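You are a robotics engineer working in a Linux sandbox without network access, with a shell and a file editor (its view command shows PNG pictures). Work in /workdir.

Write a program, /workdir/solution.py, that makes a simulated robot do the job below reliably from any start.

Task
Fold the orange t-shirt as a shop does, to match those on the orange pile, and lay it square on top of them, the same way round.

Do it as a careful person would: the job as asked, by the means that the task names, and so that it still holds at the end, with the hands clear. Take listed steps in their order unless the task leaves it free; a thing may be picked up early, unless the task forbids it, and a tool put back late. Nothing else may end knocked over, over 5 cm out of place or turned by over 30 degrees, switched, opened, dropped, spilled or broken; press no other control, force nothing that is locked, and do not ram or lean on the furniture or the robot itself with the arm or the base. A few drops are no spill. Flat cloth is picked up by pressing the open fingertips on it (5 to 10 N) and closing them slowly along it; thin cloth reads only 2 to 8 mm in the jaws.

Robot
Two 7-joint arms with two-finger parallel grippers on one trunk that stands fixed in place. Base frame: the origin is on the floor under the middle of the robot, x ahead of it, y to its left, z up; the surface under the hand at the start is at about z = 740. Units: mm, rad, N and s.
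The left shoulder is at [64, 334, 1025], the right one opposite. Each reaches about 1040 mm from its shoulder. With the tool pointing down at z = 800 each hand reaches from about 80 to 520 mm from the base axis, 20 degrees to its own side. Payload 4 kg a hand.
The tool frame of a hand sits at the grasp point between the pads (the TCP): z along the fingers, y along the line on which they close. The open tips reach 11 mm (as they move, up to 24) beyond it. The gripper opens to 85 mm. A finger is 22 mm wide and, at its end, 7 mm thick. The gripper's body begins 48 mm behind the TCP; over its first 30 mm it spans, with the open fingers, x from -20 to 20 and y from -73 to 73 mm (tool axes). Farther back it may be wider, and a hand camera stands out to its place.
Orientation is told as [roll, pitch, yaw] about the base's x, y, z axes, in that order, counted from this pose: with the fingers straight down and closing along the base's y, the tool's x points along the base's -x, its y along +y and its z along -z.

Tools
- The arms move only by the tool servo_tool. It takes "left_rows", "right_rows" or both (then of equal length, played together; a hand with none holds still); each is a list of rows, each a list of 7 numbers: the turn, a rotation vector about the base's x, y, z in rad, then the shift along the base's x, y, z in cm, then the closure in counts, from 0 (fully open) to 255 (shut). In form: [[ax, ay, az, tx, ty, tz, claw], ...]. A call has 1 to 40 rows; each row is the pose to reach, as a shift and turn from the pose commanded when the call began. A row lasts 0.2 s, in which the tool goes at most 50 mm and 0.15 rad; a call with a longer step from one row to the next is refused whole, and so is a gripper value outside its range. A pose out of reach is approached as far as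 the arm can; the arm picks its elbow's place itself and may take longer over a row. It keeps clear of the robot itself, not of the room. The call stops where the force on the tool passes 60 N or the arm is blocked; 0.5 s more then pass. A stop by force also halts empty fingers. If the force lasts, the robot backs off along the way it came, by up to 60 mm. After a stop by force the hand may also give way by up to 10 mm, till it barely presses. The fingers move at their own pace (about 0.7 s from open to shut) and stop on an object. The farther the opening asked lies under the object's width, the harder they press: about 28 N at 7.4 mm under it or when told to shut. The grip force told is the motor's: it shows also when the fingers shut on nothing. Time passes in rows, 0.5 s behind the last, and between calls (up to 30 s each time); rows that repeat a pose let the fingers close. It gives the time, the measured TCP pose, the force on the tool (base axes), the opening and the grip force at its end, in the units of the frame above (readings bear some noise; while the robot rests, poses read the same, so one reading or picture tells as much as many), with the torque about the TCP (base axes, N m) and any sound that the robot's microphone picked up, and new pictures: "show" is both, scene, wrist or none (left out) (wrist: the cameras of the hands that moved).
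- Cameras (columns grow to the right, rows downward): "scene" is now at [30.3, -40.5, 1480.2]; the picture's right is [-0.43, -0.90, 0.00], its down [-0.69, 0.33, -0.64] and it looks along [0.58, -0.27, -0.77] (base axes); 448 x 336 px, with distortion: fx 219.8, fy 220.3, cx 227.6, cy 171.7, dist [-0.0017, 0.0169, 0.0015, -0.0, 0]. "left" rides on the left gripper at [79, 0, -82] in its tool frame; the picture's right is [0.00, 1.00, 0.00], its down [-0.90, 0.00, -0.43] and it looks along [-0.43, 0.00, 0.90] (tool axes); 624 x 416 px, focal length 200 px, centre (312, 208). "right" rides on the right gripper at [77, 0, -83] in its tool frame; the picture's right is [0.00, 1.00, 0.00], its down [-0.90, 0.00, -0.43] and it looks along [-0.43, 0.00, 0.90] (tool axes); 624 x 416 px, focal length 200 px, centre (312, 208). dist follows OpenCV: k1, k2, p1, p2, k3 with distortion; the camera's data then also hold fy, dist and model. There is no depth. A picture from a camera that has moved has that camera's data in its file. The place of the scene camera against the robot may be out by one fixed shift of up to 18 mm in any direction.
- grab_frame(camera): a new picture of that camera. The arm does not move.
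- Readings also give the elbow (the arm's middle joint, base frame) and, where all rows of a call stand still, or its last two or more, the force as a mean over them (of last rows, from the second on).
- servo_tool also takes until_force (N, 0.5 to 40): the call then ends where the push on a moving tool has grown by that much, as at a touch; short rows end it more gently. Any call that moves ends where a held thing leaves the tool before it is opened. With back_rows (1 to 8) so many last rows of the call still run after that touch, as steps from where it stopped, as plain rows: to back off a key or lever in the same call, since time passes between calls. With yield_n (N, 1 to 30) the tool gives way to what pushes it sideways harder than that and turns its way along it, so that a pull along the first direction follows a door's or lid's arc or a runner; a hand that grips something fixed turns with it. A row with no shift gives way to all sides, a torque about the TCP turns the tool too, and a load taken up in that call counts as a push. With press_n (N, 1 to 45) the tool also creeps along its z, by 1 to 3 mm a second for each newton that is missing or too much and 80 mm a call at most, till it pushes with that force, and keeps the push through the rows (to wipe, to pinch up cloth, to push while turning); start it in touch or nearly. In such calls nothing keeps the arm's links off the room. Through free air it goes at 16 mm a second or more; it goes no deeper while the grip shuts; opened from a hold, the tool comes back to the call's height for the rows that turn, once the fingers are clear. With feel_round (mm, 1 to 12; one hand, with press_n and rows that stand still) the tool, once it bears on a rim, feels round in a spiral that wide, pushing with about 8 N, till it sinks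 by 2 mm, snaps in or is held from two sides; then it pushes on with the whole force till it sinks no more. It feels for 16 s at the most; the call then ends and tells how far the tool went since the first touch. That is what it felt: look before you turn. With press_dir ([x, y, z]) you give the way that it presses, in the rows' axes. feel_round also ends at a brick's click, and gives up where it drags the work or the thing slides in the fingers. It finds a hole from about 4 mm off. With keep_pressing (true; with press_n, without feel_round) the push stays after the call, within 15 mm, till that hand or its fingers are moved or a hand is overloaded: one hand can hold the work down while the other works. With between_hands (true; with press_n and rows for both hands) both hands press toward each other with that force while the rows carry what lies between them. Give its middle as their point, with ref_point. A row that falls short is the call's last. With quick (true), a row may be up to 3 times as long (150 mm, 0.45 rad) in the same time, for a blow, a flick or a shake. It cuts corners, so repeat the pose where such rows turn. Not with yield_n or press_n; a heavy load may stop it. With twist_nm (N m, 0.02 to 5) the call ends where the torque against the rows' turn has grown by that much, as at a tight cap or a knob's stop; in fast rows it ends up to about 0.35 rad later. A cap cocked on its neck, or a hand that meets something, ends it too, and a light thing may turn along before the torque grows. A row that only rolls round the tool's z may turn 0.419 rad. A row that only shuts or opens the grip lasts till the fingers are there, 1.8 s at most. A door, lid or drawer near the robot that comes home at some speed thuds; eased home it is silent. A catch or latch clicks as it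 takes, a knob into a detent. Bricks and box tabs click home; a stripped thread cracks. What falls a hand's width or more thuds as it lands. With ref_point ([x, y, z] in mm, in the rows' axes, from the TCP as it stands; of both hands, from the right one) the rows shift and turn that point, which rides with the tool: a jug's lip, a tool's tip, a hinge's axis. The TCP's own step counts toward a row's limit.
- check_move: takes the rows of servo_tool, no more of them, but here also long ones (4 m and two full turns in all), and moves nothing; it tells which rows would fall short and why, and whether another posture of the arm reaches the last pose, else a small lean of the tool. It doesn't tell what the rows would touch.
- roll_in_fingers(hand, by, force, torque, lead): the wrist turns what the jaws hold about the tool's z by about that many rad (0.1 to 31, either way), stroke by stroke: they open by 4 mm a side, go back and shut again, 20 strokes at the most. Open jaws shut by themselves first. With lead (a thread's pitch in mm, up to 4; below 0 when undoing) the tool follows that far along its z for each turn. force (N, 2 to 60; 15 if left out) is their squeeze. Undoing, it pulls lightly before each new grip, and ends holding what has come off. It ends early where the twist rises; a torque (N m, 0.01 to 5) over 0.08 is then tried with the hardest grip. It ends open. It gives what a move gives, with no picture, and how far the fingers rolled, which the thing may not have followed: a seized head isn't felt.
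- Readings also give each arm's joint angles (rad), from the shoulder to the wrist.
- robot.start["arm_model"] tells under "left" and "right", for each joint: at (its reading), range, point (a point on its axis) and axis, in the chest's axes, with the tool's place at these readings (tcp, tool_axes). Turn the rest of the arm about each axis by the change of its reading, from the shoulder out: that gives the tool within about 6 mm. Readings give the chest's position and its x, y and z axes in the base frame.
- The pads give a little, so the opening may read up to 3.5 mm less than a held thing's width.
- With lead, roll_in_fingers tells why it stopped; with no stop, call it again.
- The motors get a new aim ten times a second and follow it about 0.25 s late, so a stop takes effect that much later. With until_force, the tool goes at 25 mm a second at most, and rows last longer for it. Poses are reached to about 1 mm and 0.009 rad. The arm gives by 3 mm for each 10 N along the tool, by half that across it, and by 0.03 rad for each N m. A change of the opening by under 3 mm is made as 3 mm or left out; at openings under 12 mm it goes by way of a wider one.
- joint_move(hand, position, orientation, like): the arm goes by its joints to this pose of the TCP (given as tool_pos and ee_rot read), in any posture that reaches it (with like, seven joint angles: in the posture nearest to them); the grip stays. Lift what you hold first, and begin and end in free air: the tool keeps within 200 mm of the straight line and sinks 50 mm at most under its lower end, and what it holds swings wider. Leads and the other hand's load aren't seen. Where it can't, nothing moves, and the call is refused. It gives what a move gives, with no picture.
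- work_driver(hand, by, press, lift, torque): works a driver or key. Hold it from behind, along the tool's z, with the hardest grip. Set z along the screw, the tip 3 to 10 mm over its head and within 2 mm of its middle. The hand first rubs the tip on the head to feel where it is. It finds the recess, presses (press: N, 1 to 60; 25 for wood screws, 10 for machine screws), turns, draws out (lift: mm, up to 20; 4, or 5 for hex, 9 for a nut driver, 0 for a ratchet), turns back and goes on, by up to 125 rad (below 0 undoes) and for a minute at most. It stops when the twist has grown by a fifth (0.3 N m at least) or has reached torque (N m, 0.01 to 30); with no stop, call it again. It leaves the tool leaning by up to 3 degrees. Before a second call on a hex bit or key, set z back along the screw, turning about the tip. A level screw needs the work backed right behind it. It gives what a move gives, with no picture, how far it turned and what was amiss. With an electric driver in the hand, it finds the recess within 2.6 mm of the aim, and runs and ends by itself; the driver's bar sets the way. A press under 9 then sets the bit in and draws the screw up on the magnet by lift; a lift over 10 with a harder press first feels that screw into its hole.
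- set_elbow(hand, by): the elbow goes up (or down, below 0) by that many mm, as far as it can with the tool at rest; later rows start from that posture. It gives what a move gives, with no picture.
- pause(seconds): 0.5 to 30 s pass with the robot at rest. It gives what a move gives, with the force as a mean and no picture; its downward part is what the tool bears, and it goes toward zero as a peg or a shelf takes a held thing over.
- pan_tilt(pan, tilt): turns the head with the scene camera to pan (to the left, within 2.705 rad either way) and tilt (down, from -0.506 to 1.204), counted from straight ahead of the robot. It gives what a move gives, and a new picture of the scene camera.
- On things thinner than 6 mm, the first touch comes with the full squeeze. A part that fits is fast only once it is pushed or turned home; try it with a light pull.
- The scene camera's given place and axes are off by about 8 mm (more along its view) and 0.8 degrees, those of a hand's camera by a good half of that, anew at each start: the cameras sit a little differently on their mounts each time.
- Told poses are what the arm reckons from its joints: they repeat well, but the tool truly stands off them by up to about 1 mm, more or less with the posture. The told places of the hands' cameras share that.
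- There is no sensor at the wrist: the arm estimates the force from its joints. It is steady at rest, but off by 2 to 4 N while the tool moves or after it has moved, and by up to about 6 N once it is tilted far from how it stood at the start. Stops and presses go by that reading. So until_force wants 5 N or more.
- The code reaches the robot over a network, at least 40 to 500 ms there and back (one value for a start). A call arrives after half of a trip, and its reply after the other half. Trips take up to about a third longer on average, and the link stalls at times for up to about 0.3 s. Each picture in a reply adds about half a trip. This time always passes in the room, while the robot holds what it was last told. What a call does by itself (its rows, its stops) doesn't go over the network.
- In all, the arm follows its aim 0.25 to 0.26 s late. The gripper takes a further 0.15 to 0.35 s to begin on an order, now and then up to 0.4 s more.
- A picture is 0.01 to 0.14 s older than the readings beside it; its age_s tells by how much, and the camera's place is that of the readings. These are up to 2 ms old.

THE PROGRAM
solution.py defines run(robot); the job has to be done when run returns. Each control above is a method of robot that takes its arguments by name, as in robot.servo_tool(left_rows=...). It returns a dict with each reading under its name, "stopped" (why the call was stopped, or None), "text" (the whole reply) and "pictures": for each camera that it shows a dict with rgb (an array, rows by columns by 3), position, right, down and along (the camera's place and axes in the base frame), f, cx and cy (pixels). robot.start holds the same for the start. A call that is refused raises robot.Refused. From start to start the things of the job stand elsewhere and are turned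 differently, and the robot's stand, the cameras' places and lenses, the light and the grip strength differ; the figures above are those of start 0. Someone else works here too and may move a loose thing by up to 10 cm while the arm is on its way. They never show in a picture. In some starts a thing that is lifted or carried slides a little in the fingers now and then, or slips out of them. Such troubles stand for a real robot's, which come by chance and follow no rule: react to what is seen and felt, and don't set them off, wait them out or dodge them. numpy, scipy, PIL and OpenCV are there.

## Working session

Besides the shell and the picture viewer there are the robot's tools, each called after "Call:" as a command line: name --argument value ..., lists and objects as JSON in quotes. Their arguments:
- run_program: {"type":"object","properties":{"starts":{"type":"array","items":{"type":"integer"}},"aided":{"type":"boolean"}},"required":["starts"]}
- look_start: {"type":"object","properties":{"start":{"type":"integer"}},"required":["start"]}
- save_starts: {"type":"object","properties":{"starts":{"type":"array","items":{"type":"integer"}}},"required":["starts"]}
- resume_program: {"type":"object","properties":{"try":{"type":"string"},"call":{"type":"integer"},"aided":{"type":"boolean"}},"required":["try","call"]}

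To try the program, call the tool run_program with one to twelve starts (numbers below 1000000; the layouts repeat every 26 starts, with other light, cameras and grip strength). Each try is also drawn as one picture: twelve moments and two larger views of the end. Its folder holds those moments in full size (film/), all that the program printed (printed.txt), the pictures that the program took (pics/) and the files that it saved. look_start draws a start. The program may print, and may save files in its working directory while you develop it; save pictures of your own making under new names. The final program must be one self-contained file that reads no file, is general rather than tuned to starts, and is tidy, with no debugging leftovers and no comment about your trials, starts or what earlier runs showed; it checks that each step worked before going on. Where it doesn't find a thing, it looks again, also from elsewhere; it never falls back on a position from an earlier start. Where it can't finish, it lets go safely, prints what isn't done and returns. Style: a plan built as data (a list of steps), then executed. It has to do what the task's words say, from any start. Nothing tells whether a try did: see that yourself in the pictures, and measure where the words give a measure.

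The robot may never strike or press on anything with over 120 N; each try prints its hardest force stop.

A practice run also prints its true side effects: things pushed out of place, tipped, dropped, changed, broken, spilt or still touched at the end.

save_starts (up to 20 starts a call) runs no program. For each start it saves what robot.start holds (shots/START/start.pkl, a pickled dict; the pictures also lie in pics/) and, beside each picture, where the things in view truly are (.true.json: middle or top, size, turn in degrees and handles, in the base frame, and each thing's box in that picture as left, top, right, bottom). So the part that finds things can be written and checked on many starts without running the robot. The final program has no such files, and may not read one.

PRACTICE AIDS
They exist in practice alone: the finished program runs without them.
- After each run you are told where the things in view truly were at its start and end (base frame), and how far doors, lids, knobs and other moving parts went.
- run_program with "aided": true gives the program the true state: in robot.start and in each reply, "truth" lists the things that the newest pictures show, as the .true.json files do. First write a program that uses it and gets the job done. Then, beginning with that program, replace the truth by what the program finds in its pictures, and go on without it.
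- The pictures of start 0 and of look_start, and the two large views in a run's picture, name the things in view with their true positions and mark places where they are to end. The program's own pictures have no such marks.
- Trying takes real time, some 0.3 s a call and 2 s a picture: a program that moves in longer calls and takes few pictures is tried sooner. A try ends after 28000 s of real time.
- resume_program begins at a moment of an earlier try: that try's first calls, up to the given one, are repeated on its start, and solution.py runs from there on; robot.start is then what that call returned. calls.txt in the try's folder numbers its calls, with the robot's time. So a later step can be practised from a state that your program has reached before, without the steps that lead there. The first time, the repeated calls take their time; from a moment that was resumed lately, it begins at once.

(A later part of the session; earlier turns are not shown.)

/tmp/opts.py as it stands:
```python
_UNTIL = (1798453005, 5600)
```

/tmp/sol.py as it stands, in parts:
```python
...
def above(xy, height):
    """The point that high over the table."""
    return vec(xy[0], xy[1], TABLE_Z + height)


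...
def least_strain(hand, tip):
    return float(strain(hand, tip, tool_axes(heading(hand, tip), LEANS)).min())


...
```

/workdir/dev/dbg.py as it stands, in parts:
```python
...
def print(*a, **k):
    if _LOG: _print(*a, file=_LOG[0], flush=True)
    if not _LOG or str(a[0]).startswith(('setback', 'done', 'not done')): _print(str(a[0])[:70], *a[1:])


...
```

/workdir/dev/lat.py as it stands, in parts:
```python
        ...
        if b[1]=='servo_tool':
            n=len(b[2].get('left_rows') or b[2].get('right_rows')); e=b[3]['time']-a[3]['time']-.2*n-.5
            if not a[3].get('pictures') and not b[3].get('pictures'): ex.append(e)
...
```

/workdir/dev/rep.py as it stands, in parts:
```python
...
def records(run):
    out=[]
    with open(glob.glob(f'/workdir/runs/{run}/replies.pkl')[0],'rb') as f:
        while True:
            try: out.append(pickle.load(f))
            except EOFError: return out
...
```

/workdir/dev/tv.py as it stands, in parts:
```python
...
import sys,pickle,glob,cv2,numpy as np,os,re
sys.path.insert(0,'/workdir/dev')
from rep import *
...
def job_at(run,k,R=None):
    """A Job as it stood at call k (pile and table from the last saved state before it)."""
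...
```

View /tmp/m.png

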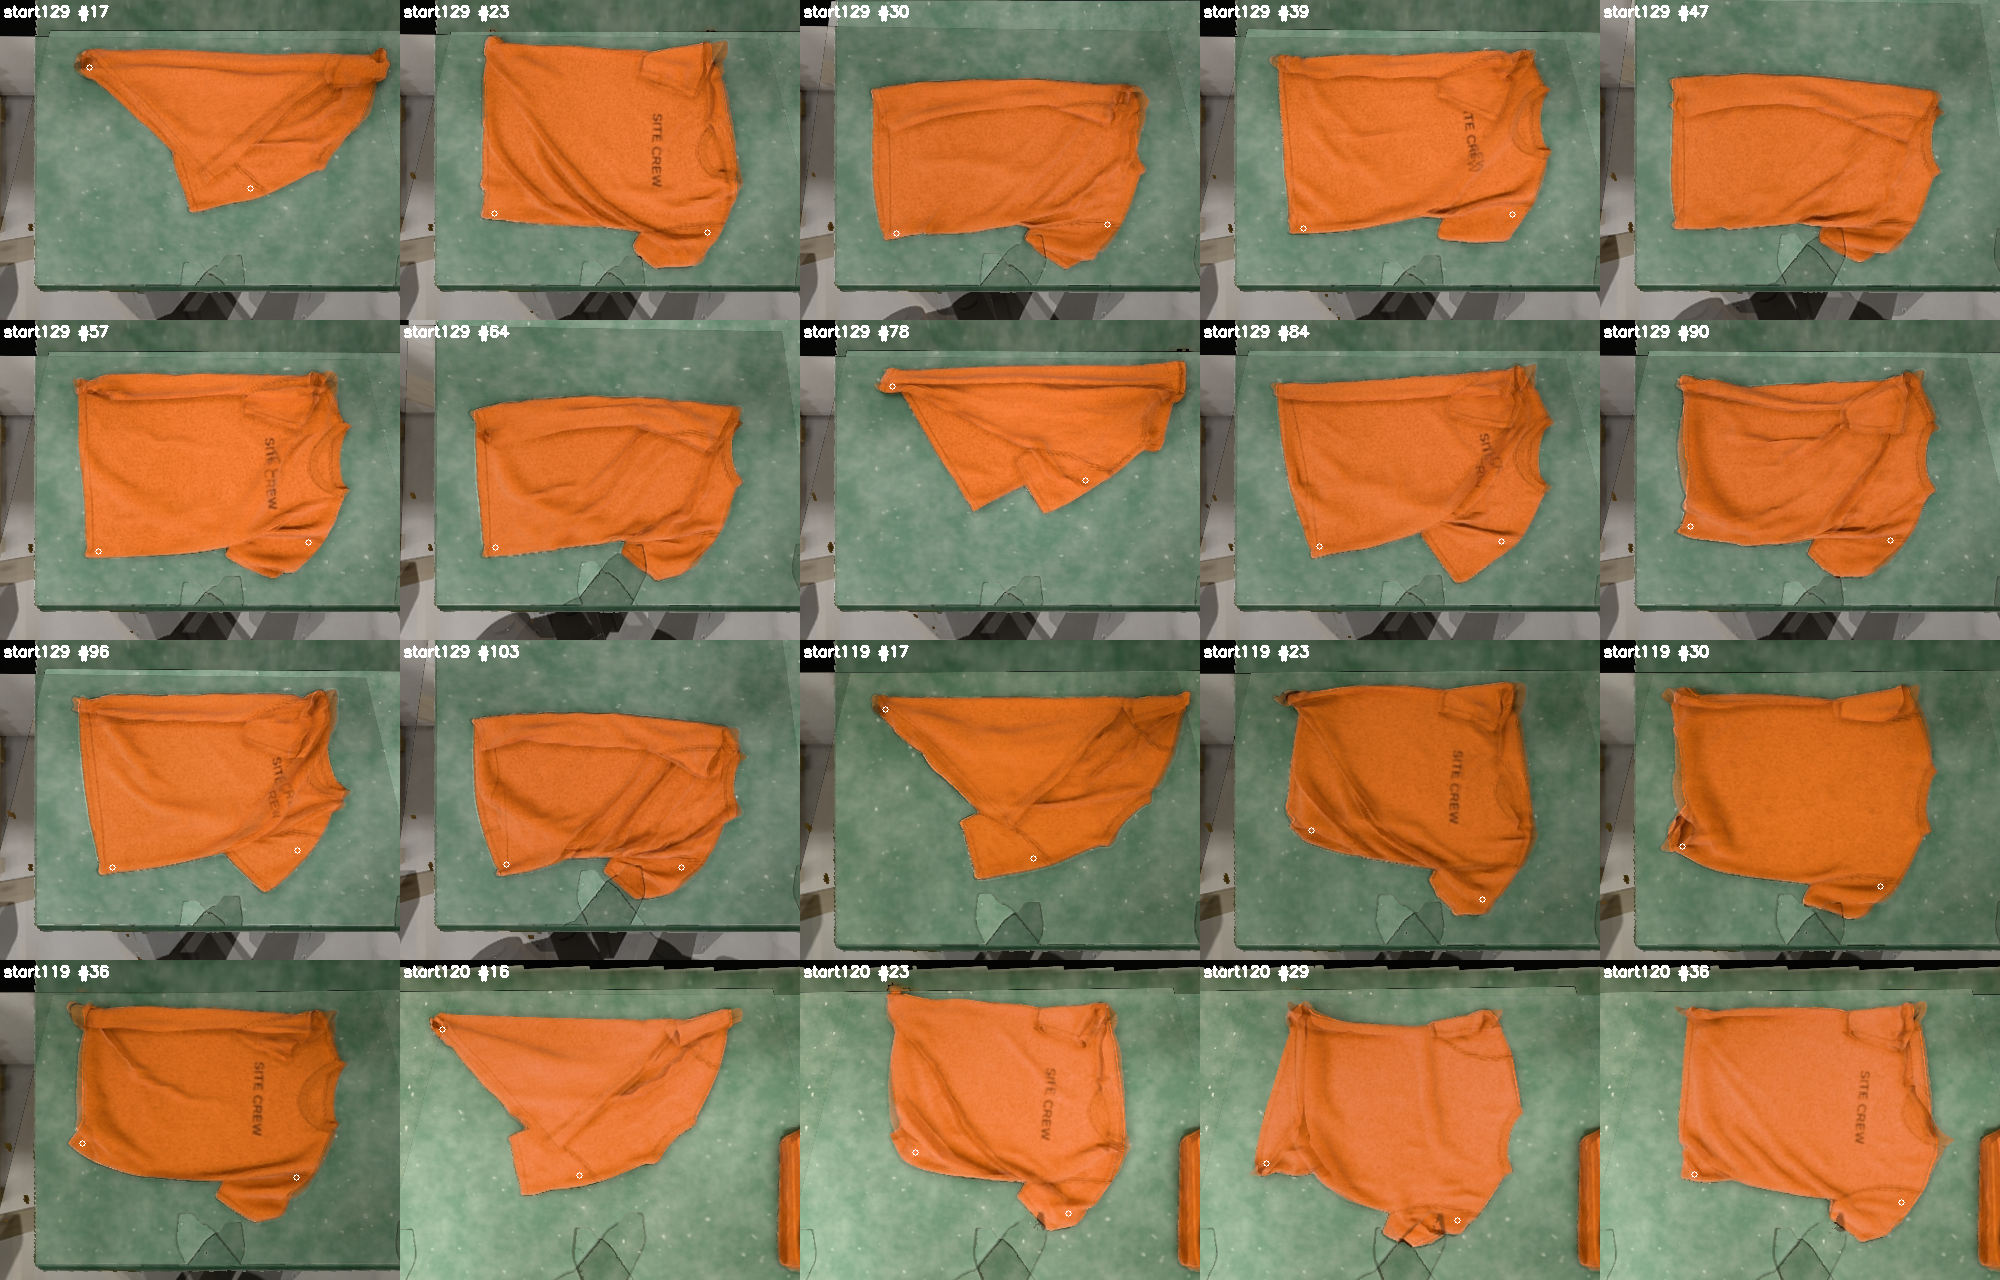

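```bash
cd /workdir; cat dev/opt3.py; grep -n "_RESUME" dev/*.py dev/*.sh | grep -v dbg.py | head; cat dev/mk.sh; ls runs/031_start129/state_*; sed -n '/^ 39 /,/^ 47 /p' runs/031_start129/log.txt | grep -v "^  *\." | cut -c1-110; cat > /tmp/a9.py <<'E'
import sys; sys.path.insert(0,'/workdir/dev')
from tv import *
for hand,ys in (('left',(358,408,540,700)),('right',(-196,-147,0,150))):
    for y in ys: print(hand,y,[round(m.least_strain(hand,m.above((x,y),110)),1) for x in (900,930,960,990,1020)],[round(m.least_strain(hand,m.above((x,y),600)),1) for x in (220,260,300,340)])
R=records('031_start129'); r=[x for x in R if x[0] in(42,43,44)]
for x in r:
    print(x[0],len(x[2].get('left_rows',[])),x[2].get('quick'),x[3]['text'][:300].replace('\n',' | '))
j=job_at('031_start129',39); r=[x for x in R if x[0]==43][0]; 
a=np.array(r[2]['left_rows']); b=np.array(r[2]['right_rows']); print(np.round(np.c_[a[:,:3]*57,a[:,[3,5]]*10,b[:,:3]*57,b[:,[3,5]]*10]).astype(int))
E
python /tmp/a9.py
```

```text
MOST_MISHAPS = 4


def _loose(job):
    try:
        Job.check_stack(job)
    except Mishap as e:
        print('setback (ignored):', e)


def _wipe(job, shift, height):
    arms, pile = job.arms, job.pile
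    side = np.sign(shift)
    a, b = pile.place((85, side * 118 - shift)), pile.place((85, side * 118))
    grip = Grip(a, [(pile.angle, 0.)], OPEN, PILE_HEIGHT + 2 + height)
    aim = contacts({RIGHT: grip})[0][RIGHT][0]
    d = np.append(b - a, 0)
    arms.move({RIGHT: replace(aim, tip=aim.tip + 70 * UP, gap=OPEN)}, {'speed': 150, RIGHT: replace(aim, tip=aim.tip + 25 * UP)},
              {'speed': 50, RIGHT: aim}, {'rows': 2}, slack=40.)
    print('      wipe force', np.round(arms.reading['right_force'], 1), 'lean', aim.lean.round())
    arms.move({'speed': 40, RIGHT: replace(aim, tip=aim.tip + d)}, {'rows': 1}, {'speed': 100, RIGHT: replace(aim, tip=aim.tip + d + 70 * UP)}, slack=40.)


def _tug(job, shift):
    arms, pile = job.arms, job.pile
    side = np.sign(shift)
    way = side * pile.axes[1]
    grip = Grip(pile.place((115, side * 113 - shift)), [(bearing(way), 0.)], 48., PILE_HEIGHT + 3)
    pinch(arms, {RIGHT: grip})
    aim = arms.aim[RIGHT]
    arms.move({'speed': 60, RIGHT: replace(aim, tip=aim.tip + np.append(way * (abs(shift) + 10), -10))})
    arms.move(*release(arms, way))


def _experiment(job):
    neck = job.neck_on_pile()
    for kind in ((7, 3, 'tug'), ('tug', 3), (3, 0, 'tug'))[int(job.robot.start['left_tool_pos'][0] * 10) % 3]:
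        shift = -np.sign(neck[1] or 1) * np.clip(abs(neck[1]), 18, 45)
        print('   EXP', kind, 'neck', neck.round(), 'shift', shift)
        _tug(job, shift) if kind == 'tug' else _wipe(job, shift, kind)
        neck = job.neck_on_pile()
        job.look_at_pile()
    print('   EXP end neck', neck.round())
    raise _Done


PLAN[8].check = _loose
PLAN[9].do = _experiment
#!/bin/bash
# mk.sh [extra files]: builds solution.py
cd /workdir; cat src/a_head.py src/b_arms.py src/c_moves.py src/c_sight.py src/d_shapes.py src/e_site.py src/f_job.py src/g_plan.py "$@" > ${OUT:-solution.py}
runs/031_start129/state_0.pkl
runs/031_start129/state_100.pkl
runs/031_start129/state_105.pkl
runs/031_start129/state_106.pkl
runs/031_start129/state_180.pkl
runs/031_start129/state_27.pkl
runs/031_start129/state_32.pkl
runs/031_start129/state_33.pkl
runs/031_start129/state_4.pkl
runs/031_start129/state_44.pkl
runs/031_start129/state_49.pkl
runs/031_start129/state_5.pkl
runs/031_start129/state_50.pkl
runs/031_start129/state_61.pkl
runs/031_start129/state_66.pkl
runs/031_start129/state_67.pkl
 39 [1665|145.0] open_out/look               l[536, 336, 1151] F2 g85.3 r[536, -224, 1151] F3 g84.8  pic
 40 [1670|148.3] open_out/pinch              l[467, 350, 839] F2 g50.4 r[499, -216, 840] F3 g46.0  
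 41 [1672|149.8] pinch/settle               set_elbow r[499, -216, 840] F1 g46.0  
      SHORT right hand out of reach, approached as far as the arm can: row 1
 42 [1704|153.0] open_out/pinch              l[478, 327, 787] F2 g2.7 r[512, -196, 787] F3 g2.7  
 43 [1744|156.2] lay_away/lift               l[501, 364, 1486] F2 g2.7 r[499, -191, 1483] F3 g2.7  
 44 [1846|164.8] open_out/lay_away           l[870, 364, 872] F2 g2.7 r[867, -188, 871] F2 g2.7  pic
== step 3 fold in the far side after call 44
 45 [1879|167.4] _run_code/fold_far_side     l[814, 367, 791] F1 g2.7 r[758, -186, 790] F4 g2.7  pic
 46 [1905|169.3] fold_far_side/finish_flap   l[755, 370, 783] F3 g2.7 r[708, -183, 782] F3 g2.7  pic
 47 [1935|173.6] finish_flap/look            l[575, 336, 1151] F1 g85.3 r[575, -224, 1150] F3 g85.3  pic
left 358 [0.0, 0.0, 0.0, 0.0, 0.0] [8.1, 4.3, 2.0, 0.7]
left 408 [0.0, 0.0, 0.0, 0.0, 0.0] [6.5, 3.5, 1.6, 0.4]
left 540 [0.0, 0.0, 0.0, 0.0, 0.1] [1.3, 0.5, 0.1, 0.0]
left 700 [0.0, 0.0, 0.0, 0.4, 1.9] [0.0, 0.0, 0.0, 0.0]
right -196 [0.0, 0.0, 0.0, 0.0, 0.0] [3.6, 2.0, 0.7, 0.1]
right -147 [0.0, 0.0, 0.0, 0.0, 0.1] [1.8, 0.8, 0.2, 0.0]
right 0 [0.0, 0.0, 0.0, 0.2, 1.1] [0.0, 0.0, 0.0, 0.0]
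right 150 [0.0, 0.3, 1.5, 4.0, 9.5] [0.0, 0.0, 0.0, 0.0]
42 12 None time: 153.0 | left_tool_pos: [478.4, 327.0, 787.3] | left_ee_rot: [0.0, 0.002, -2.691] | left_force: [-1.0, -0.1, -1.3] | left_wrist_torque: [-0.08, -0.22, 0.15] | left_finger_gap: 2.7 | left_gripper_force: 28.9 | left_joint angles: [0.367, 0.682, 0.527, 1.957, -0.552, 0.646, 0.063] | left_elbow: [311.8, 240.0, 135
43 12 True time: 156.2 | left_tool_pos: [501.1, 363.8, 1485.6] | left_ee_rot: [-0.007, 0.873, 3.138] | left_force: [1.2, 1.2, -1.6] | left_mean force: [1.38, 1.45, -1.2] | left_wrist_torque: [-0.38, 0.13, -0.17] | left_finger_gap: 2.7 | left_gripper_force: 28.3 | left_joint angles: [0.574, -0.017, 0.716, 0.721, -0.099, 1.567,
44 28 True time: 164.8 | left_tool_pos: [870.0, 363.8, 872.0] | left_ee_rot: [-0.003, 0.422, 3.14] | left_force: [0.2, 1.3, -0.9] | left_wrist_torque: [-0.55, 0.2, -0.07] | left_finger_gap: 2.7 | left_gripper_force: 28.9 | left_joint angles: [0.084, 1.117, 0.473, 0.674, -0.524, 1.002, 0.244] | left_elbow: [439.2, 304.9, 1205.
[[  0  -2  -1   1  71   0  -2   1   0  71]
 [  0  -3  -2   1 141   0  -3   2  -1 141]
 [  0  -8  -3   1 212   0  -8   3  -2 212]
 [  1 -11  -6   4 294  -1 -16   7  -5 294]
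 [  1 -17  -8   7 376  -2 -24  11  -7 375]
 [  2 -24 -11   9 457  -4 -32  14  -9 456]
 [  4 -29 -14  11 515  -6 -37  18 -10 514]
 [  5 -34 -17  14 573  -8 -42  21 -11 571]
 [  7 -39 -20  17 631 -11 -47  24 -11 628]
 [ 11 -49 -24  23 698 -16 -54  30 -12 696]
 [ 11 -49 -24  23 698 -16 -54  30 -12 696]
 [ 11 -49 -24  23 698 -16 -54  30 -12 696]]
```

```bash
cd /workdir; ls; wc -l src/*; cat dev/go.sh dev/mk.sh; cat dev/dbg.py
```

```text
dev
pics
runs
shots
solution.py
src
start0
   58 src/a_head.py
  302 src/b_arms.py
   90 src/c_moves.py
  161 src/c_sight.py
  214 src/d_shapes.py
  169 src/e_site.py
  566 src/f_job.py
   59 src/g_plan.py
 1619 total
#!/bin/bash
# go.sh limit_seconds [python lines...]: builds a logging solution.py
cd /workdir; L=$1; shift
{ echo "_UNTIL = ($(( $(date +%s) + L )), $L)"; for a in "$@"; do echo "$a"; done; } > /tmp/opts.py
dev/mk.sh dev/dbg.py /tmp/opts.py; python -c "import ast;ast.parse(open('solution.py').read())"; date
#!/bin/bash
# mk.sh [extra files]: builds solution.py
cd /workdir; cat src/a_head.py src/b_arms.py src/c_moves.py src/c_sight.py src/d_shapes.py src/e_site.py src/f_job.py src/g_plan.py "$@" > ${OUT:-solution.py}


# ---- development logging
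import pickle as _pk, sys as _sys, time as _time, os as _os
_T0 = _time.time()
_print, _LOG = print, []


def print(*a, **k):
    if _LOG: _print(*a, file=_LOG[0], flush=True)
    if not _LOG or str(a[0]).startswith(('setback', 'done', 'not done')): _print(str(a[0])[:70], *a[1:])


_RESUME = None
_STOP = None
_UNTIL = None


def _where():
    f, names = _sys._getframe(2), []
    while f:
        names.append(f.f_code.co_name)
        f = f.f_back
    skip = ('play', 'move', 'succeeds', 'execute', 'run', '<module>', 'call', '_logged', '_run', 'inner', 'keep')
    return '/'.join([n for n in names if n not in skip][:2][::-1])


class _Log:
    def __init__(self, robot, first=0):
        self._robot, self.Refused, self.start, self.count = robot, robot.Refused, robot.start, first
        self._file = open('replies.pkl', 'wb') if not hasattr(type(robot), 'offline') else None
        if self._file: _LOG.append(open('log.txt', 'w'))
        self._save('start', {}, robot.start, True)

    def _save(self, name, kw, r, rgb=False):
        if self._file:
            r = dict(r)
            r['pictures'] = {c: {k: (cv2.imencode('.png', v)[1] if k == 'rgb' else v) for k, v in p.items()} for c, p in (r.get('pictures') or {}).items()}
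            _pk.dump((self.count, name, kw, r), self._file); self._file.flush()

    def __getattr__(self, name):
        def call(**kw):
            if _UNTIL and self._file and _time.time() > (_UNTIL[0] if abs(_time.time() - _UNTIL[0]) < 30000 else _T0 + _UNTIL[1]): raise _Done
            self.count += 1
            try:
                r = getattr(self._robot, name)(**kw)
            except self.Refused as e:
                print('  REFUSED', self.count, name, _where(), e)
                self._save(name, kw, {'refused': str(e)})
                raise
            self._save(name, kw, r)
            hands = [h for h in HANDS if h + '_rows' in kw or kw.get('hand') == h]
            print('%3d [%4.0f|%5.1f] %-26s' % (self.count, _time.time() - _T0, r['time'], _where()[-26:]), name[:9] if name != 'servo_tool' else '',
                  *['%s%s F%.0f g%.1f' % (h[0], np.round(r[h + '_tool_pos']).astype(int).tolist(), norm(r[h + '_force']), r[h + '_finger_gap']) for h in hands],
                  ('STOP ' + str(r['stopped'])[:90]) if r['stopped'] else '', 'pic' if r.get('pictures') else '')
            for line in r['text'].split('\n'):
                if 'out of reach' in line: print('      SHORT', line[:200])
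            for t in r.get('truth') or []:
                if 'neck' in t and r.get('pictures') and not t.get('name', '').startswith('folded'):
                    print('      T', np.array(t['own_corners']).astype(int).tolist(), 'neck', np.array(t['neck']).astype(int).tolist(), 'open', t['lies_open'], 'top', t['top_z'])
            return r
        return call


def _fmt(v):
    if isinstance(v, Frame): return 'Fr(%.0f,%.0f,%.1f)' % (*v.origin, v.angle)
    if isinstance(v, (float, np.floating)): return '%.3g' % v
    if isinstance(v, np.ndarray): return str(np.round(v).astype(int).tolist())
    if isinstance(v, Hold): return 'Hold(collar %s merit %.0f last=%s span %.0f %s)' % (v.collar, v.merit, bool(v.last), v.span, [h[0] + _fmt(g.point) for h, g in v.grips.items()])
    if isinstance(v, Piece): return 'Piece(%.2f %s)' % (v.area / SHIRT.area, _fmt(v.centre))
    if isinstance(v, (tuple, list)): return '(' + ' '.join(map(_fmt, v)) + ')'
    return str(v)


def _trace(owner, name):
    f = getattr(owner, name) if owner else globals()[name]
    def inner(*a, **k):
        r = f(*a, **k)
        print('      .', name, _fmt(r), _fmt(a[0].pile) if name == 'find_pile' else '')
        return r
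    setattr(owner, name, inner) if owner else globals().__setitem__(name, inner)


for _o, _n in ((Pattern, 'fit'), (None, 'shows_print'), (None, 'spine'), (None, 'fullness'), (None, 'neckline'), (Job, 'choose_hold'), (Job, 'hang'), (Site, 'find_pile'), (Job, 'straight'), (None, 'border'), (None, 'find_collar'), (Job, 'overhang')):
    _trace(_o, _n)


def _state(job):
    d = {k: v for k, v in job.__dict__.items() if k not in ('robot', 'arms', 'views')}
    def plain(v):
        if isinstance(v, (Frame, Aim, Piece)): return ('@', type(v).__name__, plain(v.__dict__))
        if isinstance(v, dict): return {k: plain(x) for k, x in v.items()}
        return v
    return plain({'job': d, 'aim': job.arms.aim, 'holding': job.arms.holding})


def _restore(job, state):
    def rich(v):
        if isinstance(v, tuple) and len(v) == 3 and isinstance(v[0], str) and v[0] == '@':
            o = object.__new__(globals()[v[1]]); o.__dict__.update(rich(v[2])); return o
        if isinstance(v, dict): return {k: rich(x) for k, x in v.items()}
        return v
    s = rich(state); job.__dict__.update(s['job']); job.arms.aim = s['aim']; job.arms.holding = s['holding']


class _Done(BaseException): pass


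def _wrap_step(i, step):
    do = step.do
    def inner(job):
        print('== step', i, step.goal, 'after call', job.robot.count)
        if _STOP is not None and i >= _STOP: raise _Done
        if job.robot._file: _pk.dump((i, _state(job)), open('state_%d.pkl' % job.robot.count, 'wb'))
        do(job)
    step.do = inner


for _i, _s in enumerate(PLAN): _wrap_step(_i, _s)
_execute = execute


def execute(job, index=0):
    if _RESUME:
        import base64, zlib
        index, state = _pk.loads(zlib.decompress(base64.b64decode(_RESUME[1])))
        _restore(job, state)
        if job.robot.start.get('pictures'): job.keep(job.robot.start)
    try:
        return _execute(job, index)
    finally:
        if job.robot._file: _pk.dump((99, _state(job)), open('state_%d.pkl' % job.robot.count, 'wb'))


_run = run


def run(robot):
    try:
        _run(_Log(robot, _RESUME[0] if _RESUME else 0))
    except _Done:
        pass
```

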